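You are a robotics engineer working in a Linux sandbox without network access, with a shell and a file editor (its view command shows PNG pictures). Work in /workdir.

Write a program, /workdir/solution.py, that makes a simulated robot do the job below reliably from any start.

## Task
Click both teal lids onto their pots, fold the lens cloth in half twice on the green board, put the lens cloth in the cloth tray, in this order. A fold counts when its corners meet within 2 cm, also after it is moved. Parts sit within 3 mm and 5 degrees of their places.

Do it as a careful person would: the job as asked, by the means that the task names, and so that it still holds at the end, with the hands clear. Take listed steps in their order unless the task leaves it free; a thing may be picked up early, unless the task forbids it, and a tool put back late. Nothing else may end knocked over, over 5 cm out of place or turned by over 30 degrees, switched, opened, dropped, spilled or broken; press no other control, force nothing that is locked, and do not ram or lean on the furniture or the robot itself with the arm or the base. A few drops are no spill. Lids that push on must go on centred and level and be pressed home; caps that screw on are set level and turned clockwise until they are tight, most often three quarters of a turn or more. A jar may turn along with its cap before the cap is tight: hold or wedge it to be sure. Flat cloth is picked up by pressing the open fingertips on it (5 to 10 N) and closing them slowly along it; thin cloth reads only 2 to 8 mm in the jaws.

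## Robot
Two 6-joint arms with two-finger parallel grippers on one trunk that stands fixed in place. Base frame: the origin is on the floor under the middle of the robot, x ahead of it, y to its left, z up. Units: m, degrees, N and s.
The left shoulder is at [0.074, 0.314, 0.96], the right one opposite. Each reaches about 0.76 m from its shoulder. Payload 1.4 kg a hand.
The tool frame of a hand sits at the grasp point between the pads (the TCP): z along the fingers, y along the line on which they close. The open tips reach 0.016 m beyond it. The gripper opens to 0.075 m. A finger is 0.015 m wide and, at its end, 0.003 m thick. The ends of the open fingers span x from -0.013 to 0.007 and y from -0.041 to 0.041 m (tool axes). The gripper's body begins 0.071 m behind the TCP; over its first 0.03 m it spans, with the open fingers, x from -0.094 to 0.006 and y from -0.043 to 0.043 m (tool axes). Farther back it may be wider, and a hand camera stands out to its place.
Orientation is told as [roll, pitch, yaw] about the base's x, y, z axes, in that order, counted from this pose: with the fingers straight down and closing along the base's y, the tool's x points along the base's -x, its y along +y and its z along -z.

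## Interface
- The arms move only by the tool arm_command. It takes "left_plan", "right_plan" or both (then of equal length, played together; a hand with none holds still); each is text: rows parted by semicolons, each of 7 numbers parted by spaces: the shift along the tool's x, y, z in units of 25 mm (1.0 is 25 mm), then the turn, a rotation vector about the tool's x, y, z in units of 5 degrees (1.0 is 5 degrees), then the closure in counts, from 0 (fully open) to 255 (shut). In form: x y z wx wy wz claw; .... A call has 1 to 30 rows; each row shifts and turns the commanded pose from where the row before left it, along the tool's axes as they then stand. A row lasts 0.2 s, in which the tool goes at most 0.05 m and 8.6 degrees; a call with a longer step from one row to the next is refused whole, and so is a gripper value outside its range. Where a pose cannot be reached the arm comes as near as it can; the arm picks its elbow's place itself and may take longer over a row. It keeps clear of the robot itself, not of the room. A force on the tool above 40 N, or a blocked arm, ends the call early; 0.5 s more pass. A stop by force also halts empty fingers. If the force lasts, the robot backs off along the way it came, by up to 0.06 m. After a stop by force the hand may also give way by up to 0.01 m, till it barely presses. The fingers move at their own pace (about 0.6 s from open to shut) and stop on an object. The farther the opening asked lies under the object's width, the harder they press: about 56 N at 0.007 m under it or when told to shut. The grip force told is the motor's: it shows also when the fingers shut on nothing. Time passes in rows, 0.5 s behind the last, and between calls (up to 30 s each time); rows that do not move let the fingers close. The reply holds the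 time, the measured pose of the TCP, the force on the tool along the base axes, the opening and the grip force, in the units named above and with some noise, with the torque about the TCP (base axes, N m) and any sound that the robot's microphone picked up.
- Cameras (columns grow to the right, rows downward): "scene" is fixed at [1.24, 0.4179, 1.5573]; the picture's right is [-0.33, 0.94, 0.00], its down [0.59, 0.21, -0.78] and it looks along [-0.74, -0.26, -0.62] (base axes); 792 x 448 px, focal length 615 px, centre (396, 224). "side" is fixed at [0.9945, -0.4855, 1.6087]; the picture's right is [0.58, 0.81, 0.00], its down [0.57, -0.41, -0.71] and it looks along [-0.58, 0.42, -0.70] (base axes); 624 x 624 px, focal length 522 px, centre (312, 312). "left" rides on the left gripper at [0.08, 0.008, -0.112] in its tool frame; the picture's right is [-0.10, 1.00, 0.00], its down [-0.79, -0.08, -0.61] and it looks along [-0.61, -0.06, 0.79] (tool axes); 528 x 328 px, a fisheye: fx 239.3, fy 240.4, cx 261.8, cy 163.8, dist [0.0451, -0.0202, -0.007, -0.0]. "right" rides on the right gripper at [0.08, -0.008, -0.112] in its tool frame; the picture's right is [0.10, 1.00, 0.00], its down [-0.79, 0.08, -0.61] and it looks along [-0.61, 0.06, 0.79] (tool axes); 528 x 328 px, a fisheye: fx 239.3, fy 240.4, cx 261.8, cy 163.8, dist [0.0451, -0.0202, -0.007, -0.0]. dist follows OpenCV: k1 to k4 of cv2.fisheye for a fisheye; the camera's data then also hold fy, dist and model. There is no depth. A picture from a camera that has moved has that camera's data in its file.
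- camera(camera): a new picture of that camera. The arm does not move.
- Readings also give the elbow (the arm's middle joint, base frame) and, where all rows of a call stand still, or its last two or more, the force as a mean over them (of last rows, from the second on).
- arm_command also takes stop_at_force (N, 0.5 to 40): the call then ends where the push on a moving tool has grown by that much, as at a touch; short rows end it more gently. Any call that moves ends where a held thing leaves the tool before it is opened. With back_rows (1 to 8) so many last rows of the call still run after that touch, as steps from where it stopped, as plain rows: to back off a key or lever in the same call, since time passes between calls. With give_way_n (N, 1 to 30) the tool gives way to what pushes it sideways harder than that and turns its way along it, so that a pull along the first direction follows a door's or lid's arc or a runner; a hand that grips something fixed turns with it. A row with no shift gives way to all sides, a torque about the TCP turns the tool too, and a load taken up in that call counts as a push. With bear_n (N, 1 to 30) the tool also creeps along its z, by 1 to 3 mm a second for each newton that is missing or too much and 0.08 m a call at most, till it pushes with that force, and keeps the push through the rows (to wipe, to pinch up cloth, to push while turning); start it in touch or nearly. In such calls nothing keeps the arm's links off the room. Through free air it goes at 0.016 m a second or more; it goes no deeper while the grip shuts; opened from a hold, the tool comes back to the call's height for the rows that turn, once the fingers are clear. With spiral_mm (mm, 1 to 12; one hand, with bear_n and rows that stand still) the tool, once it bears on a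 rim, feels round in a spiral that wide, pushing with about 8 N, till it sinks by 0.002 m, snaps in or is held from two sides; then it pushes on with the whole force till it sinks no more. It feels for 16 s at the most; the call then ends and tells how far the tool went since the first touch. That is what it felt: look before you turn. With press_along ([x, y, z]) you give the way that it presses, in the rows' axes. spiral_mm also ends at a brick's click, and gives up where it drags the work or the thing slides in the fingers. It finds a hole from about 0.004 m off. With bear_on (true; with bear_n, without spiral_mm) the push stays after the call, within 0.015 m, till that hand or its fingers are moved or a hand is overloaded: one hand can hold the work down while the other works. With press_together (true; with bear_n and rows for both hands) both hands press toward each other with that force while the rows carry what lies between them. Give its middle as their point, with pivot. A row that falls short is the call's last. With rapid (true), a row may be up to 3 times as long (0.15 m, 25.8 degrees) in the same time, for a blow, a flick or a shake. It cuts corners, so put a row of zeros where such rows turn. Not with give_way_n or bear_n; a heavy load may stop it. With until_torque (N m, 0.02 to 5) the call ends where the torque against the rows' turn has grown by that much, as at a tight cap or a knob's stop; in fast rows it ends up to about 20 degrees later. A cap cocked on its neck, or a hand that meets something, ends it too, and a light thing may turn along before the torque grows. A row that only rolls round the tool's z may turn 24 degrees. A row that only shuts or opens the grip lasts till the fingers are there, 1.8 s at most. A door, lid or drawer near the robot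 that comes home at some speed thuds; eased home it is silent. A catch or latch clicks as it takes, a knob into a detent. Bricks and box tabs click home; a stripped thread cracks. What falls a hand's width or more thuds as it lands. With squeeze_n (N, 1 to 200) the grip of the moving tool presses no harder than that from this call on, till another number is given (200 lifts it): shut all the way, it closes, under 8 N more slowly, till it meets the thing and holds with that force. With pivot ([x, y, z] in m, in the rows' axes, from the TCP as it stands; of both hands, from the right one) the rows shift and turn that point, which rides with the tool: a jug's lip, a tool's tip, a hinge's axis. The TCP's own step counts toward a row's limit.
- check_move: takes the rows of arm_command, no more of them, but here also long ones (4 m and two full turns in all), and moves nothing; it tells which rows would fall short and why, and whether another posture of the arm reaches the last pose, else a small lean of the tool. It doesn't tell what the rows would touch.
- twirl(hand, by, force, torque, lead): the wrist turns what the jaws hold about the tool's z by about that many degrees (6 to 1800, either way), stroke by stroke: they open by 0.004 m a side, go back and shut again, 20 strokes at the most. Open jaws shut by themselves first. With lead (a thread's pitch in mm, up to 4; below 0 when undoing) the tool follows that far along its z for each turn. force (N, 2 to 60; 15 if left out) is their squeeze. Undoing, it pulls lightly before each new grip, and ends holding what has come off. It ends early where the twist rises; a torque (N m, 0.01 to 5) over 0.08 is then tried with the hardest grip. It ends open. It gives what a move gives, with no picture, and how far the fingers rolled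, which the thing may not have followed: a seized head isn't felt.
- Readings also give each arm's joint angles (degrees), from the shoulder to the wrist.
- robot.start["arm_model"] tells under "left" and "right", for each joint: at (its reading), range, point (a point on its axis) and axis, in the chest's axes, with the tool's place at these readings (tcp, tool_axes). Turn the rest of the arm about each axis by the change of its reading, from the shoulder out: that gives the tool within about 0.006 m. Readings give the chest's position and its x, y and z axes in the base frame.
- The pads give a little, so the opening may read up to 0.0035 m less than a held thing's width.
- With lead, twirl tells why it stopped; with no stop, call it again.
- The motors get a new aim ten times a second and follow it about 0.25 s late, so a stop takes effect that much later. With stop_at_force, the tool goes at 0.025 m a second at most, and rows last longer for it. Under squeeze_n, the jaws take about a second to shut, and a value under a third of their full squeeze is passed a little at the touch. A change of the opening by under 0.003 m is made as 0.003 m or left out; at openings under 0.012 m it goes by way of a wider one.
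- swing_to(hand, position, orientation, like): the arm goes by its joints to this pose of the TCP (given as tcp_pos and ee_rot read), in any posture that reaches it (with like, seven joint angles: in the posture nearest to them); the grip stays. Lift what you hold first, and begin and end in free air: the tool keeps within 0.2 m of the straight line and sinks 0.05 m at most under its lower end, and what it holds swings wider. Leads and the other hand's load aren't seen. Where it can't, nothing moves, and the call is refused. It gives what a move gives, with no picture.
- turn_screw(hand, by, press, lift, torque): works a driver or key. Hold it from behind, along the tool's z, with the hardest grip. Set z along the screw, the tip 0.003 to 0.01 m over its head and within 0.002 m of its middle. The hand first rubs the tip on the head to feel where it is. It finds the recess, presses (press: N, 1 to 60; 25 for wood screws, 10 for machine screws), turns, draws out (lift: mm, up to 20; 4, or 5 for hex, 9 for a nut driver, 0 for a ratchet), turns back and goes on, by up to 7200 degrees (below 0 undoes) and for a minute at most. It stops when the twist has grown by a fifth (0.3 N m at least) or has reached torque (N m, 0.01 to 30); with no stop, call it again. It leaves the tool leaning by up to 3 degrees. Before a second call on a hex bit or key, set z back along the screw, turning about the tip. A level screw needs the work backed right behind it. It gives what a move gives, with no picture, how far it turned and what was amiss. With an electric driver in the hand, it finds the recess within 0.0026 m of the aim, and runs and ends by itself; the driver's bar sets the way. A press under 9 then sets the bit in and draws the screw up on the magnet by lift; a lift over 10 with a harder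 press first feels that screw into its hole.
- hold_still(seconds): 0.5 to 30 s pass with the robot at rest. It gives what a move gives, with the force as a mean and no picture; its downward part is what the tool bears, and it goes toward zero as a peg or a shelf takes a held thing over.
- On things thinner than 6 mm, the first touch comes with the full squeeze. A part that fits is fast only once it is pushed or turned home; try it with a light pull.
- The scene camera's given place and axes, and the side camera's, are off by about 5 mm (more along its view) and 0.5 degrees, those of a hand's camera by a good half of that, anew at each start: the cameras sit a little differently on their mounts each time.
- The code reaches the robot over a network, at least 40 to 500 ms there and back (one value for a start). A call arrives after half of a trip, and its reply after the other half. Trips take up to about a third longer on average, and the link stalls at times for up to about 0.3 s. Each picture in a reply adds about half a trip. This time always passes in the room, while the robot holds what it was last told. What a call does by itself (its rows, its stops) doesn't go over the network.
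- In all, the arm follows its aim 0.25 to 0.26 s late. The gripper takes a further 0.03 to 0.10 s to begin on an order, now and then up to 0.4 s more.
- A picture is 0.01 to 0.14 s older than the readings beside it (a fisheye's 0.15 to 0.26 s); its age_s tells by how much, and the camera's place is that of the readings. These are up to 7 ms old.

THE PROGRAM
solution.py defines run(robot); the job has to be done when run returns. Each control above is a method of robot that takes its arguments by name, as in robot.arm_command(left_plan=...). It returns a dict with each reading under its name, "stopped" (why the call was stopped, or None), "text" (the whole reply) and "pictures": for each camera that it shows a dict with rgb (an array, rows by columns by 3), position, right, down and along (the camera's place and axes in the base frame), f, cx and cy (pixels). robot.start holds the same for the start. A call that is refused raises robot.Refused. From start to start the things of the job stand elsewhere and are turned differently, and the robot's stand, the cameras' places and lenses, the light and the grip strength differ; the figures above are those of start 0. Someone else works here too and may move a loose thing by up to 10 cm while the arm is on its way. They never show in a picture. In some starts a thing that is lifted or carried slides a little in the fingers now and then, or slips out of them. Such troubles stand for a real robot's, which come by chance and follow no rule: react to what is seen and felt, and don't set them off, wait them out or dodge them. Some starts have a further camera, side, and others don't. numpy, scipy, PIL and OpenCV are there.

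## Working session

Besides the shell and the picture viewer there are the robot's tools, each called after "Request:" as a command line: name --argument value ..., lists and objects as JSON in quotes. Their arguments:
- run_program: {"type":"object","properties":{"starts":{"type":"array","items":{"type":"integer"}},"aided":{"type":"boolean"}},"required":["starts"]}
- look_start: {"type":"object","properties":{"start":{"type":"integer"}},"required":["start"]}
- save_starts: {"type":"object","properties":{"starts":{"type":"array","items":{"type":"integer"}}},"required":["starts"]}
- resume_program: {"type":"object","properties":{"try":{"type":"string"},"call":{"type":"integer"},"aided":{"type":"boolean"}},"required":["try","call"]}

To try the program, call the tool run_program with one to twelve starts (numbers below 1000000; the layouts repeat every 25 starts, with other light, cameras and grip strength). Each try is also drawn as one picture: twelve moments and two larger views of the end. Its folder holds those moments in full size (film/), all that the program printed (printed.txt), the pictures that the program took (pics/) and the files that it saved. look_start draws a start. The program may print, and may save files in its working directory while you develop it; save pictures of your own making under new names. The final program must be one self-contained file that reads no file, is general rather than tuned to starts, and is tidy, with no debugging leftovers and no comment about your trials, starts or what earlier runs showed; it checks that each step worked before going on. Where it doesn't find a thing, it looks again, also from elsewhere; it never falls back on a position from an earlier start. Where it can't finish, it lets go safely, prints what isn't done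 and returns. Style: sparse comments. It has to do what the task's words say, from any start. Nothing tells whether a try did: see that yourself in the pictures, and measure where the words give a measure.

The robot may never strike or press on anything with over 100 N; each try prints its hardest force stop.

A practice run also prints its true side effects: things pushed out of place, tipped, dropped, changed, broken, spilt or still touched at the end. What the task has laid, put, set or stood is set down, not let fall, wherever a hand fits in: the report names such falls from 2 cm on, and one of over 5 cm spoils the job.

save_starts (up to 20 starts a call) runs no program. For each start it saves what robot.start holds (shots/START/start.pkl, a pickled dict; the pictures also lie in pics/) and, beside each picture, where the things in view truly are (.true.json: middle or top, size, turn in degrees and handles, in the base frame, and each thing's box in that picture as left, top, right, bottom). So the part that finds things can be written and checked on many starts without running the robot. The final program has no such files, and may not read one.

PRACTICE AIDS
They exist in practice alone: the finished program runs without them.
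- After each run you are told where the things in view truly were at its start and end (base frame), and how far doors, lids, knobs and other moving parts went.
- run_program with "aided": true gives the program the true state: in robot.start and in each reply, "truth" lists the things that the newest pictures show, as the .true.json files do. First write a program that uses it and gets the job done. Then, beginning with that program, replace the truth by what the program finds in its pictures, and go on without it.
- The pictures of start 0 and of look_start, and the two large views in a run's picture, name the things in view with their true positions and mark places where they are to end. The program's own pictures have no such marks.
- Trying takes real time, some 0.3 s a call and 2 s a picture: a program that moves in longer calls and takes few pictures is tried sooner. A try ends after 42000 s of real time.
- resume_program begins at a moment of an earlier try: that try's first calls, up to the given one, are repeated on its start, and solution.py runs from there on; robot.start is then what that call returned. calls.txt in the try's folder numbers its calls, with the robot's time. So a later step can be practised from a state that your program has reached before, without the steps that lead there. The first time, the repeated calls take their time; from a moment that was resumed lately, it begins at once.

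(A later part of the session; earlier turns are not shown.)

```bash
cd /workdir/dev; ls; wc -l src/*.py; cat x; cat src/a_geo.py src/b_robot.py
```

```text
b
build.sh
c1.png
c2.png
cal
cal.pkl
cal1.py
cal2.py
cn.sh
col1.py
crop.py
crops.py
dl.py
lg.py
loc
n.sh
r.sh
s1.png
s2.png
sheet.py
show.py
src
st.py
sub.py
t1.py
t10.py
t11.py
t12.py
t13.py
t14.py
t15.py
t16.py
t17.py
t2.py
t20.py
t21.py
t22.py
t23.py
t24.py
t25.py
t26.py
t27.py
t28.py
t29.py
t3.py
t30.py
t31.py
t32.py
t33.py
t34.py
t4.py
t40.py
t5.py
t50.py
t51.py
t52.py
t53.py
t54.py
t55.py
t56.py
t57.py
t58.py
t6.py
t7.py
t8.py
t9.py
top.py
truths.py
v.py
variant.txt
x
z.py
zz.py
   329 src/a_geo.py
   290 src/b_robot.py
    81 src/base0.py
   364 src/c_lids.py
   346 src/c_old3.py
    28 src/cam0.py
    95 src/d_old2.py
   121 src/d_old4.py
   126 src/d_see.py
    84 src/dbg.py
    60 src/dbg_old2.py
    10 src/e_a.py
     7 src/e_b.py
    10 src/e_c.py
    17 src/e_cal.py
     9 src/e_cal2.py
    15 src/e_d.py
     5 src/e_d2.py
     5 src/e_l.py
    19 src/e_l2.py
     3 src/e_p.py
   104 src/e_p0.py
   171 src/e_q.py
   220 src/e_q_old.py
     7 src/e_s.py
     8 src/e_t.py
   514 src/f_cloth.py
   181 src/f_old.py
   481 src/f_old10.py
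   230 src/f_old2.py
   401 src/f_old3.py
   451 src/f_old4.py
   441 src/f_old5.py
   446 src/f_old6.py
   473 src/f_old7.py
   442 src/f_old8.py
   447 src/f_old9.py
   388 src/g_s.py
    17 src/g_t1.py
    44 src/g_u.py
    21 src/g_var.py
    47 src/x_util.py
  7558 total
#!/bin/bash
cd /workdir/dev; printf 'def run(robot):\n    global LIMIT\n    arms,board=begin(robot); cl=Cloth(arms,board); %s\n' "$1" > src/e_p.py; ./b $2 e_p.py
"""Click both lids onto their pots, spread and fold the lens cloth twice, and lay it in its tray."""
import re
from contextlib import suppress
from itertools import combinations, islice

import cv2
import numpy as np
from scipy import ndimage
from scipy.optimize import least_squares
from scipy.spatial.transform import Rotation

HANDS = ("left", "right")
OTHER = {"left": "right", "right": "left"}

# Sizes of the bench and of the things on it, in metres.
TABLE_Z = 0.750
BOARD_Z = 0.762
BOARD_HALF = np.array([0.17, 0.18])

# The arm's geometry; the fingertips are given in the tool frame.
BASE = {"left": np.array([0.06, 0.3, 0.96]), "right": np.array([0.06, -0.3, 0.96])}
SHOULDER, UPPER_ARM, FOREARM, WRIST, ELBOW_ZERO = 0.02, 0.264, 0.2522, 0.074, 13.77
TOOL = np.array([0.044, 0.0, 0.1667])
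TIP = np.array([-0.003, 0.0, 0.016])
FULL_WIDTH = 0.075
STIFFNESS = np.array([80, 80, 80, 10, 10, 10])  # N m a radian

UP = np.array([0.0, 0.0, 1.0])
DOWN = np.diag([-1.0, 1.0, -1.0])


class Trouble(Exception):
    """A step could not be done."""


# ---------------------------------------------------------------- geometry

def vec(*values):
    return np.array(values, float)


def norm(v):
    return np.linalg.norm(v, axis=-1)


def unit(v):
    v = np.asarray(v, float)
    return v / (norm(v)[..., None] + 1e-12)


def at(xy, z):
    return vec(xy[0], xy[1], z)


def across(v):
    return vec(-v[1], v[0])


def bearing(v):
    return np.degrees(np.arctan2(v[1], v[0]))


def toward(degrees):
    return vec(np.cos(np.radians(degrees)), np.sin(np.radians(degrees)))


def wrap(degrees, period=360):
    return (degrees + period / 2) % period - period / 2


def rot_exp(v):
    return Rotation.from_rotvec(v).as_matrix()


def rot_log(R):
    return Rotation.from_matrix(R).as_rotvec()


def rot_x(degrees):
    c, s = toward(degrees)
    return np.array([[1, 0, 0], [0, c, -s], [0, s, c]])


def rot_y(degrees):
    c, s = toward(degrees)
    return np.array([[c, 0, s], [0, 1, 0], [-s, 0, c]])


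def rot_z(degrees):
    c, s = toward(degrees)
    return np.array([[c, -s, 0], [s, c, 0], [0, 0, 1]])


def nearest_rotation(M):
    u, _, v = np.linalg.svd(np.asarray(M, float))
    return u @ v


def aim(yaw, tilt=0.0):
    """Tool axes with level jaws, the fingers leaning by tilt from straight down toward yaw."""
    return rot_z(yaw) @ rot_y(-tilt) @ DOWN


def heading(hand, p):
    return bearing(np.asarray(p)[:2] - BASE[hand][:2])


def forward(hand, q):
    """TCP pose for the joints (heading, shoulder, elbow, pitch, side, roll), and the links' ends."""
    joints = [vec(SHOULDER, 0, 0)]
    for length, angle in ((UPPER_ARM, q[1]), (FOREARM, q[1] + q[2] - ELBOW_ZERO), (WRIST, q[1] + q[2] + q[3])):
        c, s = toward(angle)
        joints.append(joints[-1] + length * vec(s, 0, c))
    turn = rot_z(q[0])
    joints = BASE[hand] + np.array(joints) @ turn.T
    R = turn @ rot_y(q[1] + q[2] + q[3] - 180) @ rot_x(q[4]) @ rot_z(-q[5]) @ DOWN
    return joints[-1] + R @ TOOL, R, joints


def inverse(hand, p, R):
    """Joints for a TCP pose, and how much farther the arm could stretch."""
    w = p - R @ TOOL - BASE[hand]
    turn = np.arctan2(w[1], w[0])
    out, side = vec(np.cos(turn), np.sin(turn), 0), vec(-np.sin(turn), np.cos(turn), 0)
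    pitch = np.arctan2(R[:, 2] @ out, R[2, 2]) % (2 * np.pi)
    lean = np.arcsin(np.clip(R[:, 2] @ side, -1, 1))
    r, u = w @ out - SHOULDER - WRIST * np.sin(pitch), w[2] - WRIST * np.cos(pitch)
    span = np.hypot(r, u)
    bend = np.arccos(np.clip((span ** 2 - UPPER_ARM ** 2 - FOREARM ** 2) / (2 * UPPER_ARM * FOREARM), -1, 1))
    shoulder = np.arctan2(r, u) - np.arctan2(FOREARM * np.sin(bend), UPPER_ARM + FOREARM * np.cos(bend))
    axis = UP * np.sin(pitch) - out * np.cos(pitch)
    roll = np.arctan2(R[:, 1] @ axis, -R[:, 0] @ axis)
    q = np.degrees([turn, shoulder, bend, pitch - shoulder - bend, lean, roll])
    return q + vec(0, 0, ELBOW_ZERO, -ELBOW_ZERO, 0, 0), UPPER_ARM + FOREARM - span


def leeway(hand, p, R):
    """Least distance from a limit of the arm, in degrees or millimetres; below 0 is out of reach."""
    q, slack = inverse(hand, p, R)
    return min(slack * 1000 - 15, 112 - q[1], 168 - q[2], 84 - abs(q[3]), 82 - abs(q[4]), 110 - abs(q[5]))


def with_tip_at(p, R):
    return p - R @ TIP, R


def pushing(hand, p, R, force):
    """The pose to ask of the soft joints so that fingertips resting in this pose push with that force."""
    if not np.any(force):
        return p, R
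    q = inverse(hand, p, R)[0]
    tips = np.array([P + Q @ TIP for P, Q, _ in (forward(hand, q + d) for d in 0.01 * np.eye(7, 6))])
    levers = (tips[:6] - tips[6]) / np.radians(0.01)
    return forward(hand, q + np.degrees(levers @ force / STIFFNESS))[:2]


def between(a, b, t):
    return a[0] + (b[0] - a[0]) * t, a[1] @ rot_exp(rot_log(a[1].T @ b[1]) * t)


def rows_needed(a, b, step, turn):
    angle = np.degrees(norm(rot_log(a[1].T @ b[1])))
    return max(1, int(np.ceil(max(norm(b[0] - a[0]) / step, angle / turn))))


class ArmModel:
    """Maps what the motors read to where the hand and its camera truly are."""

    # Joint offsets (degrees), sag (degrees a metre of lever), camera shift (mm), camera turn (degrees).
    USUAL = vec(0, 0, 0, 0, 0, 0, 1.8, 1.5, 2.2, 0, 0, 0, 0, 0, 0)
    SPREAD = vec(1.5, 1.5, 2, 3, 3, 4, 1, 1, 1, 2.5, 2.5, 2.5, 0.25, 0.25, 0.25)

    def __init__(self, hand, start):
        self.hand = hand
        self.errors = self.USUAL.copy()
        model, picture = start["arm_model"][hand], View(start["pictures"][hand])
        p, R = np.add(model["tcp"], start["chest position"]), nearest_rotation(np.transpose(model["tool_axes"]))
        self.mount = R.T @ (picture.p - p), R.T @ picture.R

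    def joint_errors(self, q):
        p, R, joints = forward(self.hand, q)
        out = toward(q[0])
        shoulder, elbow, wrist, load = (x[:2] @ out for x in (*joints[:3], p - 0.1 * R[:, 2]))
        levers = vec((elbow + load) / 2 - shoulder, load - elbow, load - wrist)
        return self.errors[:6] + np.r_[0, self.errors[6:9] * levers, 0, 0]

    def true(self, p, R):
        q = inverse(self.hand, p, R)[0]
        return forward(self.hand, q + self.joint_errors(q))[:2]

    def read(self, p, R):
        q = inverse(self.hand, p, R)[0]
        return forward(self.hand, q - self.joint_errors(q))[:2]

    def camera_mount(self):
        return self.mount[0] + self.errors[9:12] / 1000, rot_exp(np.radians(self.errors[12:])) @ self.mount[1]

    def true_tool(self, camera_p, camera_R):
        R = camera_R @ self.mount[1].T
        return self.true(camera_p - R @ self.mount[0], R)

    def true_camera(self, camera_p, camera_R):
        p, R = self.true_tool(camera_p, camera_R)
        shift, turn = self.camera_mount()
        return p + R @ shift, R @ turn


# ---------------------------------------------------------------- pictures

class View:
    """A picture with its camera."""

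    def __init__(self, picture):
        self.rgb = np.ascontiguousarray(picture["rgb"])
        self.height, self.width = self.rgb.shape[:2]
        self.p = np.array(picture["position"], float)
        self.R = nearest_rotation(np.transpose([picture["right"], picture["down"], picture["along"]]))
        self.told = self.p, self.R
        self.focal = vec(picture["f"], picture.get("fy", picture["f"]))
        self.centre = vec(picture["cx"], picture["cy"]) - 0.5
        self.fisheye = picture.get("model") == "fisheye"
        self.dist = np.array(picture.get("dist", np.zeros(4)), float)
        self.tool = None

    def bend(self, angle):
        q, k = angle * angle, self.dist
        return angle * (1 + q * (k[0] + q * (k[1] + q * (k[2] + q * k[3]))))

    def pixel(self, points):
        X = (np.asarray(points, float) - self.p) @ self.R
        if not self.fisheye:
            return X[..., :2] / np.maximum(X[..., 2:], 1e-3) * self.focal + self.centre
        r = norm(X[..., :2]) + 1e-12
        scale = self.bend(np.minimum(np.arctan2(r, X[..., 2]), 1.45)) / r
        return X[..., :2] * scale[..., None] * self.focal + self.centre

    def own_rays(self, pixels):
        m = (np.asarray(pixels, float) - self.centre) / self.focal
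        if not self.fisheye:
            return unit(np.concatenate([m, np.ones_like(m[..., :1])], -1))
        r = np.minimum(norm(m), 1.35) + 1e-12
        angle = r
        for _ in range(8):
            angle = angle + r - self.bend(angle)
        return np.concatenate([unit(m) * np.sin(angle)[..., None], np.cos(angle)[..., None]], -1)

    def rays(self, pixels):
        return self.own_rays(pixels) @ self.R.T

    def on_level(self, pixels, z):
        d = self.rays(pixels)
        return self.p + d * ((z - self.p[2]) / np.minimum(d[..., 2], -1e-3))[..., None]

    def inside(self, pixels, border=2):
        ok = np.all((pixels >= border) & (pixels <= vec(self.width, self.height) - 1 - border), -1)
        return ok & (norm((pixels - self.centre) / self.focal) < 1.08) if self.fisheye else ok

    def sample(self, image, pixels):
        pixels = np.asarray(pixels)
        return ndimage.map_coordinates(image, [pixels[..., 1], pixels[..., 0]], order=1, mode="nearest")

    def smooth(self, sigma=0.7):
        return cv2.GaussianBlur(self.rgb.astype(np.float32), (0, 0), sigma)


def hues(image):
    """Log ratios of green to red and of blue to green."""
    logs = np.log(np.asarray(image, np.float32) + 6)
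    return logs[..., 1] - logs[..., 0], logs[..., 2] - logs[..., 1]


class Plan:
    """A level grid on which pictures are redrawn as seen from straight above."""

    def __init__(self, low, high, cell):
        self.low, self.cell = np.asarray(low, float), cell
        self.shape = tuple(np.ceil((np.asarray(high) - self.low) / cell).astype(int)[::-1])
        self.xy = self.place(np.indices(self.shape)[::-1].transpose(1, 2, 0))

    def place(self, cells):
        return self.low + np.asarray(cells) * self.cell

    def index(self, xy):
        return (np.asarray(xy) - self.low) / self.cell

    def draw(self, view, image, z):
        pixels = view.pixel(np.dstack([self.xy, np.zeros(self.shape) + z])).astype(np.float32)
        return cv2.remap(image, pixels, None, cv2.INTER_LINEAR), view.inside(pixels)


def blobs(mask, least):
    """Connected parts of a mask with at least so many cells, the largest first."""
    count, labels, stats, _ = cv2.connectedComponentsWithStats(mask.astype(np.uint8))
    order = sorted(range(1, count), key=lambda k: -stats[k, 4])
    return [labels == k for k in order if stats[k, 4] >= least]


def outline(mask):
    return max(cv2.findContours(mask.astype(np.uint8), cv2.RETR_EXTERNAL, cv2.CHAIN_APPROX_NONE)[0], key=len)[:, 0]


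def disc(radius):
    return cv2.getStructuringElement(cv2.MORPH_ELLIPSE, (2 * radius + 1, 2 * radius + 1))


def opened(mask, radius):
    return cv2.morphologyEx(mask.astype(np.uint8), cv2.MORPH_OPEN, disc(radius)) > 0


def closed(mask, radius):
    return cv2.morphologyEx(mask.astype(np.uint8), cv2.MORPH_CLOSE, disc(radius)) > 0


def edge_points(view, mask, level, reach=4):
    """Sub-pixel outline of a mask where level falls, with the colours inside and outside of it."""
    points = outline(mask).astype(float)
    along = unit(np.roll(points, -4, 0) - np.roll(points, 4, 0))
    outward = np.c_[-along[:, 1], along[:, 0]]
    steps = np.arange(-reach, reach + 0.01, 0.25)
    profile = view.sample(level, points[:, None] + steps[:, None] * outward[:, None])
    middle = (profile[:, :4].mean(1) + profile[:, -4:].mean(1)) / 2
    i, n = np.maximum((profile < middle[:, None]).argmax(1), 1), np.arange(len(points))
    part = np.clip((profile[n, i - 1] - middle) / (profile[n, i - 1] - profile[n, i] + 1e-9), 0, 1)
    points = points + outward * (steps[i - 1] + 0.25 * part)[:, None]
    image = view.smooth()
    inner, outer = (np.stack([view.sample(image[..., k], points + s * reach * outward) for k in range(3)], -1)
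                    for s in (-1, 1))
    keep = view.inside(points, reach)
    return points[keep], inner[keep], outer[keep]


# ---------------------------------------------------------------- the robot

def plans(rows):
    """Each hand's rows of shift, turn and opening, written as the robot takes them."""
    return {hand + "_plan": ";".join(
        " ".join(f"{v:.4f}" for v in np.r_[shift / 0.025, np.degrees(turn) / 5])
        + f" {round(255 * (1 - opening / FULL_WIDTH))}" for shift, turn, opening in steps)
        for hand, steps in rows.items()}


class Arms:
    """Moves the hands through true poses and takes pictures with corrected cameras."""

    def __init__(self, robot):
        self.robot = robot
        self.reply = robot.start
        self.models = {hand: ArmModel(hand, robot.start) for hand in HANDS}
        self.fixed = [name for name in robot.start["pictures"] if name not in HANDS]
        self.fixed_poses = {}
        self.asked = {hand: self.reading(hand) for hand in HANDS}
        self.opening = {hand: FULL_WIDTH if self.width(hand) > 0.07 else 0.0 for hand in HANDS}
        self.push = {hand: np.zeros(3) for hand in HANDS}
        self.heard = ""

    def reading(self, hand):
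        turn = Rotation.from_euler("xyz", self.reply[hand + "_ee_rot"], degrees=True).as_matrix()
        return np.array(self.reply[hand + "_tcp_pos"], float), turn @ DOWN

    def pose(self, hand):
        return self.models[hand].true(*self.reading(hand))

    def aimed(self, hand):
        return self.models[hand].true(*self.asked[hand])

    def tip(self, hand):
        p, R = self.pose(hand)
        return p + R @ TIP

    def width(self, hand):
        return self.reply[hand + "_width"]

    def force(self, hand):
        return np.array(self.reply.get(hand + "_mean force", self.reply[hand + "_force"]), float)

    def correct(self, name, view):
        if name in HANDS:
            view.tool = self.models[name].true_tool(*view.told)
            view.p, view.R = self.models[name].true_camera(*view.told)
        elif name in self.fixed_poses:
            view.p, view.R = self.fixed_poses[name]
        return view

    def look(self, name):
        if name in HANDS:
            # A picture is older than the readings beside it, so the soft arm has to come to rest first.
            self.reply = self.robot.hold_still(seconds=0.7)
        return self.correct(name, View(self.robot.camera(camera=name)["pictures"][name]))

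    def send(self, rows, **options):
        self.reply = self.robot.arm_command(**plans(rows), **options)
        self.heard += str(self.reply.get("heard", ""))
        short = [f"out of reach in {why}" for key, why in self.reply.items() if "out of reach" in key]
        stopped = self.reply["stopped"] or (short[0] if short else None)
        for hand, steps in rows.items():
            self.opening[hand] = steps[-1][2]
            if stopped:
                self.asked[hand], self.push[hand] = self.reading(hand), np.zeros(3)
        return stopped

    def follow(self, paths, skips=4, **options):
        """Play lists of (position, axes, opening), one row each; returns why it stopped, if it did."""
        now, steps = {hand: self.asked[hand] for hand in paths}, []
        for row in zip(*paths.values()):
            ends = {hand: self.models[hand].read(*goal[:2]) for hand, goal in zip(paths, row)}
            count = max(rows_needed(now[hand], ends[hand], 0.049, 8.4) for hand in paths)
            steps += [{hand: (*between(now[hand], ends[hand], i / count), goal[2]) for hand, goal in zip(paths, row)}
                      for i in range(1, count + 1)]
            now = ends
        now = dict(self.asked)
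        for first in range(0, len(steps), 30):
            rows = {hand: [] for hand in paths}
            for step in steps[first:first + 30]:
                for hand, (P, Q, opening) in step.items():
                    p, R = now[hand]
                    rows[hand].append((R.T @ (P - p), rot_log(R.T @ Q), opening))
                    now[hand] = P, Q
            stopped = self.send(rows, **options)
            if stopped: self.robot.say('STOP', stopped[:90], [self.width(h) for h in paths])  # DEBUG
            if not stopped:
                continue
            # The way goes on past a pose out of reach, and after a loose fold has dropped out of the jaws.
            short = stopped.startswith("out of reach")
            if short or "left the tool" in stopped and all(self.width(hand) > 0.0005 for hand in paths):
                row = int(re.search(r"\d+", stopped)[0])
                rest = steps[first + (row + 2 if short else max(row - 1, 1)):] or steps[-1:] * (row + first < len(steps))
                if rest and skips:
                    return self.follow({hand: [(*self.models[hand].true(*step[hand][:2]), step[hand][2]) for step in rest]
                                        for hand in paths}, skips - 1, **options)
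                if all(norm(steps[-1][hand][0] - self.reading(hand)[0]) < 0.015 for hand in paths):
                    return None
            return stopped
        for hand in paths:
            # The commanded pose is not told, so its estimate is drawn toward the readings.
            off = norm(now[hand][0] - self.reading(hand)[0]) + 1e-6
            self.asked[hand] = between(now[hand], self.reading(hand), max(0.25, 1 - 0.003 / off))
        return None

    def move(self, goals, step=0.04, turn=7.5, rest=0, **options):
        """Straight legs through goals, which hold for each hand a list of (position, axes[, opening])."""
        paths = {hand: [] for hand in goals}
        now = {hand: (*self.aimed(hand), self.opening[hand]) for hand in goals}
        for leg in zip(*goals.values()):
            count = max(rows_needed(now[hand], goal, step, turn) for hand, goal in zip(goals, leg))
            for hand, goal in zip(goals, leg):
                opening = goal[2] if len(goal) > 2 else now[hand][2]
                paths[hand] += [(*between(now[hand], goal, i / count), opening) for i in range(1, count + 1)]
                now[hand] = (goal[0], goal[1], opening)
        return self.follow({hand: path + path[-1:] * rest for hand, path in paths.items()}, **options)

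    def go(self, hand, *goals, **options):
        return self.move({hand: goals}, **options)

    def settle(self, goals, within=0.001, tries=3, **options):
        """Make up for what the soft joints leave the hands short of their poses."""
        for _ in range(tries):
            rows = {}
            for hand, goal in goals.items():
                (p, R), (P, Q) = self.reading(hand), self.models[hand].read(*goal[:2])
                shift, turn = R.T @ (P - p), rot_log(R.T @ Q)
                if within < norm(shift) < 0.03:
                    rows[hand] = [(0.85 * shift, 0.6 * turn.clip(-0.05, 0.05), self.opening[hand])]
            if not rows or self.send(rows, **options):
                break
        for hand in goals:
            self.asked[hand] = self.reading(hand)

    def shift(self, shifts):
        """Shift the hands' aims by one row, however far the hands lag behind them."""
        stopped = self.send({hand: [(self.asked[hand][1].T @ shift, np.zeros(3), self.opening[hand])]
                             for hand, shift in shifts.items()})
        self.asked.update({hand: self.reading(hand) for hand in shifts})
        return stopped

    def fits(self, hand, pose):
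        """Whether the arm can end in this pose, clear of the trunk and the other arm."""
        (p, R), (P, Q) = self.asked[hand], self.models[hand].read(*pose)
        row = (R.T @ (P - p), rot_log(R.T @ Q), self.opening[hand])
        return not any("would meet" in str(why) for why in self.robot.check_move(**plans({hand: [row]})).values())

    def grip(self, openings, rows=1, **options):
        """Change the openings evenly over so many rows, with the arms still."""
        still = np.zeros(3)
        return self.send({hand: [(still, still, w) for w in np.linspace(self.opening[hand], width, rows + 1)[1:]]
                          for hand, width in openings.items()}, **options)

    def press(self, forces, pace=1.5, rest=1):
        """Change the force with which fingertips push on what they touch, by pace newtons a row."""
        forces = {hand: np.zeros(3) + force for hand, force in forces.items()}
        count = min(28, 1 + int(max(norm(force - self.push[hand]) for hand, force in forces.items()) / pace))
        rows = {}
        for hand, force in forces.items():
            ramp = list(np.linspace(self.push[hand], force, count + 1)) + [force] * rest
            poses = [pushing(hand, *self.asked[hand], f) for f in ramp]
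            rows[hand] = [(R.T @ (P - p), rot_log(R.T @ Q), self.opening[hand])
                          for (p, R), (P, Q) in zip(poses, poses[1:])]
            self.push[hand] = force
        return self.send(rows)

    def relax(self, *hands):
        self.press({hand: 0 for hand in hands}, pace=4, rest=0)
        self.asked.update({hand: self.reading(hand) for hand in hands})

    def swing(self, goals, rest=0):
        """Go to poses along straight lines in the joints, which keeps within their ranges."""
        joints = {hand: (inverse(hand, *self.aimed(hand))[0], inverse(hand, *goal[:2])[0])
                  for hand, goal in goals.items()}

        def sweep(count):
            return {hand: [forward(hand, a + (b - a) * t)[:2] for t in np.linspace(0, 1, count + 1)]
                    for hand, (a, b) in joints.items()}

        paths = sweep(max(rows_needed(a, b, 0.045 / 8, 7.8 / 8)
                          for path in sweep(8).values() for a, b in zip(path, path[1:])))
        openings = {hand: goal[2] if len(goal) > 2 else self.opening[hand] for hand, goal in goals.items()}
        return self.follow({hand: [(*pose, openings[hand]) for pose in path[1:] + path[-1:] * rest]
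                            for hand, path in paths.items()})

    def reach(self, goals):
        """Swing empty hands to poses, by way of their parking places if something is in the way."""
        if not self.swing(goals):
            return None
        self.park(*goals)
        return self.swing(goals)

    def park(self, *hands):
        """Draw hands back beside the trunk, out of the cameras' way."""
        self.swing({hand: forward(hand, vec(25 if hand == "left" else -25, -22, 118, 58, 0, 0))[:2] for hand in hands})


# ---------------------------------------------------------------- the board and calibration

BENCH = Plan((0.2, -0.8), (0.9, 0.85), 0.003)


class Board:
    half = BOARD_HALF

    def __init__(self, centre, yaw):
        self.centre, self.yaw = np.asarray(centre, float), yaw

    def local(self, xy):
        return (np.asarray(xy)[..., :2] - self.centre) @ rot_z(self.yaw)[:2, :2]

    def place(self, local):
        return self.centre + np.asarray(local) @ rot_z(self.yaw)[:2, :2].T

    def beyond(self, xy):
        return (np.abs(self.local(xy)) - self.half).max(-1)

    def height(self, xy):
        return np.where(self.beyond(xy) < 0, BOARD_Z, TABLE_Z)

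    def misfit(self, p, rays):
        """Angles by which rays from p miss the board's edge."""
        steep = np.maximum(-rays[:, 2], 0.05)
        reach = (p[2] - BOARD_Z) / steep
        return self.beyond(p + rays * reach[:, None]) / reach * np.sqrt(steep)


def rough_board(view):
    image, seen = BENCH.draw(view, view.smooth(), BOARD_Z)
    for part in blobs(opened((hues(image)[0] > 0.09) & seen, 4), 0.06 / BENCH.cell ** 2):
        centre, size, angle = cv2.minAreaRect(outline(part))
        if np.all(np.abs(np.array(size) * BENCH.cell - 0.35) < 0.06):
            return Board(BENCH.place(centre), wrap(angle, 90))
    return None


def board_edge(view, board):
    """Rays, in the camera's axes, to where the board's green top meets the wood."""
    image = view.smooth()
    grid = np.indices(image.shape[:2])[::-1].transpose(1, 2, 0)
    near = board.beyond(view.on_level(grid, BOARD_Z)) < 0.08
    parts = blobs(opened((hues(image)[0] > 0.08) & near, 1), 500)
    if not parts:
        return np.zeros((0, 3))
    points, inner, outer = edge_points(view, parts[0], image[..., 1] - image[..., 0])
    return view.own_rays(points[(hues(inner)[0] > 0.1) & (hues(outer)[0] < -0.09)][::3])


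def calibrate(arms, board):
    """Fit the arms' and cameras' errors, and the board's place, to pictures of the board's edge."""
    postures = ((8, 25, 80, 62, -16, -55), (4, 12, 105, 35, -12, -65), (0, 40, 62, 62, 0, 0),
                (-4, 22, 96, 35, 5, 68), (-12, 8, 95, 54, 21, 50), (0, 16, 88, 62, -4, 0))
    shots = []
    for hand in ("right", "left"):
        mirror = vec(1, 1, 1, 1, 1, 1) if hand == "right" else vec(-1, 1, 1, 1, -1, -1)
        for posture in postures:
            q = mirror * posture + vec(heading(hand, board.centre), 0, 0, 0, 0, 0)
            arms.swing({hand: forward(hand, q)[:2]}, rest=2)
            shots.append((hand, arms.look(hand)))
        arms.park(hand)
    fixed = [(name, arms.look(name)) for name in arms.fixed]
    edges = [board_edge(view, board) for _, view in shots + fixed]

    def unpack(x):
        for k, hand in enumerate(HANDS):
            arms.models[hand].errors = ArmModel.USUAL + ArmModel.SPREAD * x[3 + 15 * k:18 + 15 * k]
        for k, (name, view) in enumerate(fixed):
            shift, turn = x[33 + 6 * k:39 + 6 * k].reshape(2, 3)
            arms.fixed_poses[name] = (view.told[0] + view.told[1] @ (shift * vec(0.005, 0.005, 0.01)),
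                                      rot_exp(np.radians(0.5 * turn)) @ view.told[1])
        return Board(board.centre + 0.02 * x[:2], board.yaw + 3 * x[2])

    def misfits(x):
        fitted = unpack(x)
        views = [arms.correct(name, view) for name, view in shots + fixed]
        return [fitted.misfit(view.p, rays @ view.R.T) * view.focal[0] for view, rays in zip(views, edges)]

    def cost(x, scale):
        pixels = np.concatenate(misfits(x))
        return np.r_[0.35 * np.sign(pixels) * scale * np.sqrt(np.log1p((pixels / scale) ** 2)), x]

    x = np.zeros(33 + 6 * len(fixed))
    for scale in (12, 3, 1.2):
        x = least_squares(cost, x, args=(scale,), max_nfev=12, ftol=1e-3).x
    good = [len(m) > 30 and np.mean(np.abs(m) < 3) > 0.6 for m in misfits(x)]
    return unpack(x), all(sum(g for g, (name, _) in zip(good, shots) if name == hand) >= 5 for hand in HANDS)
```

```bash
cd /workdir/dev; cat src/c_lids.py
```

```text
# ---------------------------------------------------------------- finding lids, pots and the tray

LID_RADIUS, LID_HEIGHT = 0.026, 0.013
POT_RADIUS, POT_Z, POT_GAP = 0.0222, 0.798, 0.080
LOOSE_Z, HOME_Z = TABLE_Z + LID_HEIGHT, 0.803
LEFT_SIDE = Plan((0.25, -0.2), (0.78, 0.6), 0.002)


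class Tray(Board):
    half = vec(0.115, 0.115)
    floor, rim = 0.754, 0.770


def stencil(plan, reach):
    size = int(reach / plan.cell)
    return (np.indices((2 * size + 1,) * 2)[::-1].transpose(1, 2, 0) - size) * plan.cell


def mean_under(image, weights):
    return cv2.filter2D(np.asarray(image, np.float32), -1, weights / np.abs(weights).sum(),
                        borderType=cv2.BORDER_CONSTANT)


def find_tray(view):
    """The square that is grey within and wood without."""
    image, seen = BENCH.draw(view, view.smooth(), 0.76)
    grey, offsets = np.clip(hues(image)[1], -0.35, 0.0) * seen, stencil(BENCH, 0.2)
    best, tray = 0.12, None
    for yaw in range(-45, 45, 3):
        beyond = Tray((0, 0), yaw).beyond(offsets)
        bands = [((low < beyond) & (beyond < high)) * 1.0 for low, high in ((-0.025, 0), (0, 0.02))]
        shares = [mean_under(seen, band) for band in bands]
        inner, outer = (mean_under(grey, band) / (share + 0.05) for band, share in zip(bands, shares))
        score = (inner - outer) * (np.minimum(*shares) > 0.5) * (inner > -0.15) * (BENCH.xy[..., 1] > 0.15)
        if score.max() > best:
            best, tray = score.max(), Tray(BENCH.xy.reshape(-1, 2)[score.argmax()], yaw)
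    return tray


def round_tops(view, z, radius, coloured):
    """Middles of the plain round tops of that size and colour at height z, the clearest first."""
    image, seen = LEFT_SIDE.draw(view, view.smooth(), z)
    offsets = stencil(LEFT_SIDE, radius + 0.006)
    ring = np.exp(-((norm(offsets) - radius) / LEFT_SIDE.cell) ** 2)
    core = (norm(offsets) < radius - 0.005) * 1.0
    gx, gy = (cv2.Sobel(np.log(image + 6), -1, *order) / 8 * seen[..., None] for order in ((1, 0), (0, 1)))
    xx, xy, yy = ((a * b).sum(-1) for a, b in ((gx, gx), (gx, gy), (gy, gy)))
    energy = xx + yy + 0.003
    nx, ny = unit(offsets).transpose(2, 0, 1)
    edges = mean_under((xx - yy) / energy, ring * (nx * nx - ny * ny)) + mean_under(2 * xy / energy, ring * nx * ny)
    score = (edges * 2 / np.pi - mean_under(1 - 0.003 / energy, core)) * seen * coloured(*hues(mean_under(image, core)))
    tops = (score == ndimage.maximum_filter(score, 19)) & (score > 0.34)
    return list(LEFT_SIDE.xy[tops][np.argsort(-score[tops])])


def lids_in(view, z=LOOSE_Z):
    return round_tops(view, z, LID_RADIUS, lambda a, b: a > 0.15)


def pots_in(view):
    return round_tops(view, POT_Z, POT_RADIUS, lambda a, b: (np.abs(a) < 0.17) & (b > -0.22))


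def fit_round(view, top, axes, radius, height, spread):
    """Fit a short cylinder's rims to edges; returns its top's middle, its axes and the share of rim found.

    spread tells how far it may lie from the guess along its three axes (m) and about its first two (radians).
    """
    image = view.smooth(0.6)
    outward = np.c_[toward(np.arange(0, 360, 4)).T, np.zeros(90)]
    facing = outward[outward[:, :2] @ unit((axes.T @ (view.p - top))[:2]) > (0.4 if height else 1)]
    own = np.r_[radius * outward, radius * facing - height * UP]
    ahead = own + 0.001 * np.cross(UP, np.r_[outward, facing])

    def pose(x):
        return top + axes @ (x[:3] * spread[:3]), axes @ rot_exp(np.r_[x[3:] * spread[3:], 0])

    def pixels(x, points=own):
        p, R = pose(x)
        return view.pixel(p + points @ R.T)

    x = np.zeros(5)
    for reach in (6, 4, 2.5, 2):
        guess, steps = pixels(x), np.arange(-reach, reach + 0.01, 0.25)
        normal = unit(pixels(x, ahead) - guess)[:, ::-1] * vec(-1, 1)
        lines, half = guess[:, None] + steps[:, None] * normal[:, None], 0.5 * normal[:, None]
        slope = norm(np.stack([view.sample(image[..., k], lines + half) - view.sample(image[..., k], lines - half)
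                               for k in range(3)], -1))
        nearest = steps[(slope * np.exp(-0.5 * (steps / reach) ** 2)).argmax(1)]
        slope *= np.abs(steps - nearest[:, None]) < 0.8
        offset = steps[slope.argmax(1)]
        found = (np.abs(offset) < reach - 0.1) & (slope.max(1) > 3) & view.inside(guess)

        def misses(x):
            return (((pixels(x) - guess) * normal).sum(1) - offset) * found

        x = least_squares(lambda x: np.r_[reach / 4 * np.arctan(4 * misses(x) / reach), 0.7 * x], x).x
    return (*pose(x), np.mean(found & (np.abs(misses(x)) < 0.8)))


def close_up(view, near, z, lid):
    """Top of the lid or bare pot that a hand's picture shows nearest to where it was thought to be."""
    size = (LID_RADIUS, LID_HEIGHT) if lid else (POT_RADIUS, 0)
    for xy in sorted(lids_in(view, z) if lid else pots_in(view), key=lambda xy: norm(xy - near)):
        top, _, share = fit_round(view, at(xy, z), np.eye(3), *size, vec(0.008, 0.008, 0.005, 0.01, 0.01))
        if share > 0.6 and abs(top[2] - z) < 0.016 and norm(xy - near) < 0.15:
            return top if lid else view.on_level(view.pixel(top), z)
    return None


def views(arms, hand, places):
    """Pictures from the fixed cameras with the hand out of their way, then from the hand over these places."""
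    arms.park(hand)
    for name in arms.fixed:
        yield arms.look(name)
    for xy in places:
        arms.swing({hand: overhead(arms, hand, at(xy, TABLE_Z), 0.32)}, rest=2)
        yield arms.look(hand)


def overhead(arms, hand, target, height):
    """A pose in reach from which the hand's camera sees target from as straight above as it can."""
    shift, turn = arms.models[hand].camera_mount()
    now, clear = inverse(hand, *arms.aimed(hand))[0], unit(vec(0, -0.38, 1))
    own = np.c_[vec(1, 0, 0), np.cross(clear, vec(1, 0, 0)), clear]
    for back in np.arange(0, 0.5, 0.03):
        eye = target + at(-back * toward(heading(hand, target)), height)
        along, poses = unit(target - eye), []
        for yaw in range(-180, 180, 15):
            right = unit(np.cross(at(toward(yaw), 0), along))
            R = np.c_[right, np.cross(along, right), along] @ own.T @ turn.T
            if leeway(hand, eye - R @ shift, R) > 2:
                poses.append((eye - R @ shift, R))
        for pose in sorted(poses, key=lambda pose: np.abs(inverse(hand, *pose)[0] - now).max())[:2]:
            if arms.fits(hand, pose):
                return pose
    raise Trouble("a place to be looked at is out of reach")


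LEFT_PLACES = [(0.47, 0.2), (0.42, 0.35), (0.45, 0.05), (0.6, 0.25), (0.47, 0.5)]


def search(arms, hand, places, finder, what):
    for view in views(arms, hand, places):
        found = finder(view)
        if found is not None:
            return found
    raise Trouble(what + " could not be found")


# ---------------------------------------------------------------- putting the lids on

class Lids:
    """Takes each lid with the left hand, leaning as far as its pot's distance asks, and presses it home."""

    hand = "left"
    OPEN = 0.068

    def __init__(self, arms, board):
        self.arms, self.board = arms, board
        self.set_on, self.pressed = 0, []
        self.holder = self.taken_from = None

    def run(self):
        for _ in range(12):
            bare, covered, loose = self.survey()
            if len(covered) < len(self.pressed):
                self.pressed = [xy for xy in self.pressed if any(norm(xy - p) < 0.03 for p in covered)]
            if len(covered) > len(self.pressed):
                self.press_again(max(covered, key=lambda xy: sum(norm(xy - p) for p in self.pressed)))
            elif bare:
                tilt = self.tilt_for(bare[0])
                top = at(loose[0], self.board.height(loose[0]) + LID_HEIGHT)
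                held = self.take(top, tilt, bare + covered + loose[1:])
                if held:
                    self.put_on(held, bare[0], tilt)
            else:
                return
        raise Trouble("a lid would not go onto its pot")

    def reaches(self, pot, tilt, margin):
        R = aim(heading(self.hand, pot), tilt)
        return all(leeway(self.hand, *self.over(at(pot, z), R)) > margin for z in (HOME_Z, HOME_Z + 0.075))

    def tilt_for(self, pot):
        return next((tilt for tilt in range(20, 40, 2) if self.reaches(pot, tilt, 4)), 40)

    def survey(self):
        """The bare pots, the farthest first, the covered pots and the loose lids."""
        def doubt(pair):
            (a, lid_a), (b, lid_b) = pair
            moved = 0 if self.holder is None else norm((a + b) / 2 - self.holder)
            off = abs(norm(a - b) - POT_GAP)
            return off + moved + 0.02 * (lid_a + lid_b) + (off > 0.008) + (lid_a + lid_b > self.set_on)

        pots = None
        for view in views(self.arms, self.hand, LEFT_PLACES):
            tops = [(xy, False) for xy in pots_in(view)] + [(xy, True) for xy in lids_in(view, HOME_Z)]
            pots = min((pair for pair in combinations(tops, 2) if doubt(pair) < 0.2), key=doubt, default=pots)
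            if pots:
                bare, covered = ([xy for xy, lid in pots if lid == wanted] for wanted in (False, True))
                loose = [xy for xy in lids_in(view) if all(
                    norm(view.on_level(view.pixel(at(xy, LOOSE_Z)), HOME_Z)[:2] - p) > 0.03 for p in covered)]
                if loose or not bare:
                    self.holder = np.mean(bare + covered, 0)
                    return sorted(bare, key=lambda xy: -norm(xy - BASE[self.hand][:2])), covered, loose
        raise Trouble("a lid or its pot could not be found")

    @staticmethod
    def over(top, R):
        """Pose of the hand about a lid with that top, the fingers' ends just above its lower rim."""
        sunk = 0.005 * -R[2, 2] + 0.008 * abs(R[2, 0])
        return top + UP * (max(sunk - 0.0045, 0) - LID_HEIGHT / 2) - R @ vec(-0.001, 0, 0.011), R

    def free_aim(self, top, tilt, others):
        """Axes in reach that keep the fingers and the camera off the neighbours."""
        def merit(twist):
            p, R = self.over(top, aim(heading(self.hand, top) + twist, tilt))
            gaps = [0.012]
            for part, size in (((0, 0.04, 0.01), 0.006), ((0, -0.04, 0.01), 0.006), ((0.08, 0, -0.112), 0.04)):
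                point = p + R @ part
                if point[2] - size < HOME_Z:
                    gaps += [norm(point[:2] - xy) - LID_RADIUS - size for xy in others]
                if point[2] - size < BOARD_Z and self.board.beyond(top) > 0:
                    gaps.append(self.board.beyond(point) - size)
            reach = min(leeway(self.hand, p + UP * rise, R) for rise in (0, 0.08))
            return min(reach, 1) + 1000 * min(gaps) - abs(twist) / 40

        return aim(heading(self.hand, top) + max(range(-90, 91, 15), key=merit), tilt)

    def take(self, top, tilt, others):
        """Grip a lid; returns its top's middle and its axes in the tool frame."""
        arms, hand = self.arms, self.hand
        for _ in range(3):
            R = self.free_aim(top, tilt, others)
            arms.swing({hand: (*self.over(top + 0.08 * UP, R), self.OPEN)}, rest=2)
            seen = close_up(arms.look(hand), top[:2], top[2], lid=True)
            if seen is None:
                return None
            moved, top = norm(seen - top) > 0.02, seen
            if moved:
                continue
            arms.go(hand, self.over(top + 0.02 * UP, R), step=0.03, rest=1)
            seen = close_up(arms.look(hand), top[:2], top[2], lid=True)
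            if seen is not None and norm(seen - top) < 0.01:
                break
            arms.go(hand, self.over(top + 0.08 * UP, R))
        else:
            return None
        top = self.taken_from = seen
        arms.settle({hand: self.over(top + 0.015 * UP, R)}, 0.002, 1)
        arms.go(hand, self.over(top, R), step=0.01, rest=1)
        p, Q = arms.pose(hand)
        say_hand(arms, hand, 'at lid'); arms.robot.say('   off', mm(p - self.over(top, R)[0]))  # DEBUG
        arms.grip({hand: 0.0}, squeeze_n=38)
        arms.go(hand, self.over(top + 0.03 * UP, R), self.over(at(top, 0.865), R), step=0.025, rest=1)
        if self.holding():
            return Q.T @ (top - p) * vec(1, 0, 1), Q.T @ rot_z(bearing(Q[:, 1]) - 90)
        arms.grip({hand: self.OPEN})
        return None

    def holding(self):
        return 0.044 < self.arms.width(self.hand) < 0.056

    def in_hand(self, view, held):
        """Where the lid sits in the fingers now; it may have slid."""
        p, R = view.tool
        fits = []
        for shift in ((0, 0, 0), (4, 0, 0), (-4, 0, 0), (0, 0, 4), (0, 0, -4), (9, 0, 0), (-9, 0, 0)):
            fits.append(fit_round(view, p + R @ (held[0] + held[1] @ shift / 1000), R @ held[1], LID_RADIUS,
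                                  LID_HEIGHT, vec(0.003, 0.003, 0.003, 0.01, 0.1)))
            if fits[-1][2] > 0.7:
                break
        top, axes, share = max(fits, key=lambda fit: fit[2])
        self.arms.robot.say('   in hand', mm(held[0]), mm(R.T @ (top - p)), np.round(np.degrees(rot_log((R @ held[1]).T @ axes)), 1), round(share, 2), len(fits))  # DEBUG
        return (R.T @ (top - p), R.T @ axes) if share > 0.5 else held

    def put_on(self, held, pot, tilt):
        arms, hand = self.arms, self.hand
        target = at(pot, POT_Z)

        def holding_at(rise):
            R = rot_z(heading(hand, target)) @ held[1].T
            return target + UP * (HOME_Z - POT_Z + rise) - R @ held[0], R

        for _ in range(5):
            arms.go(hand, holding_at(0.075), step=0.03, rest=2)
            if not self.holding():
                break
            view = arms.look(hand)
            held, seen = self.in_hand(view, held), close_up(view, target[:2], POT_Z, lid=False)
            if seen is None:
                target[:2] = self.find_pot_again(target)
                continue
            moved, target = norm(seen[:2] - target[:2]) > 0.015, seen
            if not self.reaches(target, tilt, -10):
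                break
            if moved:
                continue
            arms.go(hand, holding_at(0.016), step=0.025, rest=1)
            arms.settle({hand: holding_at(0.014)}, 0.0007)
            arms.heard = ""
            arms.go(hand, holding_at(0), step=0.005)
            arms.press({hand: -4 * UP})
            p, R = arms.pose(hand)
            gap = (p + R @ held[0])[2] - holding_at(0)[0][2] - (holding_at(0)[1] @ held[0])[2]
            say_hand(arms, hand, 'set'); arms.robot.say('   gap', mm(gap), mm(p - holding_at(0)[0]), arms.robot.lids())  # DEBUG
            if gap < 0.0045 and self.holding():
                self.press_home((12, 19))
                arms.grip({hand: self.OPEN - 0.004})
                arms.go(hand, holding_at(0.07), step=0.025)
                self.set_on += 1
                self.pressed += [target[:2]] * ("snap" in arms.heard)
                return
            arms.press({hand: 0})
        self.put_down(held)

    def find_pot_again(self, target):
        for name in self.arms.fixed:
            for xy in pots_in(self.arms.look(name)):
                if norm(xy - target[:2]) < 0.15:
                    return xy
        return target[:2] - 0.03 * toward(heading(self.hand, target))

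    def press_home(self, forces):
        """Press in steps till the lid snaps; leaning a little with the fingers spares the soft wrist."""
        arms, hand = self.arms, self.hand
        along = unit(-UP + np.clip(-arms.pose(hand)[1][:, 0][2] - 0.18, 0, 0.2) * at(toward(heading(hand, arms.tip(hand))), 0))
        for force in forces:
            stopped = arms.press({hand: force * along}, pace=2, rest=2)
            say_hand(arms, hand, f'press {force} {arms.heard}')  # DEBUG
            if stopped or "snap" in arms.heard:
                break
        arms.press({hand: 0}, pace=4)

    def press_again(self, pot):
        """A lid that lies on its pot, but was not heard to click, is pressed from above."""
        arms, hand = self.arms, self.hand
        R = aim(heading(hand, pot), self.tilt_for(pot))
        arms.swing({hand: (*self.over(at(pot, HOME_Z + 0.075), R), self.OPEN)})
        top = close_up(arms.look(hand), pot, HOME_Z, lid=True)
        if top is None or norm(top[:2] - pot) > 0.03:
            return
        arms.heard = ""
        arms.go(hand, (*with_tip_at(top + 0.03 * UP, R), 0.02), with_tip_at(top + 0.006 * UP, R), step=0.015)
        arms.settle({hand: with_tip_at(top + 0.006 * UP, R)}, 0.002, 1)
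        self.press_home((19, 25, 31, 37))
        arms.go(hand, with_tip_at(top + 0.06 * UP, R))
        if "snap" not in arms.heard:
            print("A lid was pressed as hard as is safe, but no click was heard.")
        self.pressed.append(pot)

    def put_down(self, held):
        """Set a lid that would not go on back where it lay."""
        arms, hand = self.arms, self.hand
        if self.holding():
            top = self.taken_from
            R = rot_z(heading(hand, top)) @ held[1].T
            arms.go(hand, (at(top, 0.87) - R @ held[0], R), (top - R @ held[0], R), step=0.025, rest=1)
        arms.grip({hand: self.OPEN})
        p, R = arms.aimed(hand)
        arms.go(hand, (at(p, 0.87), R))
```

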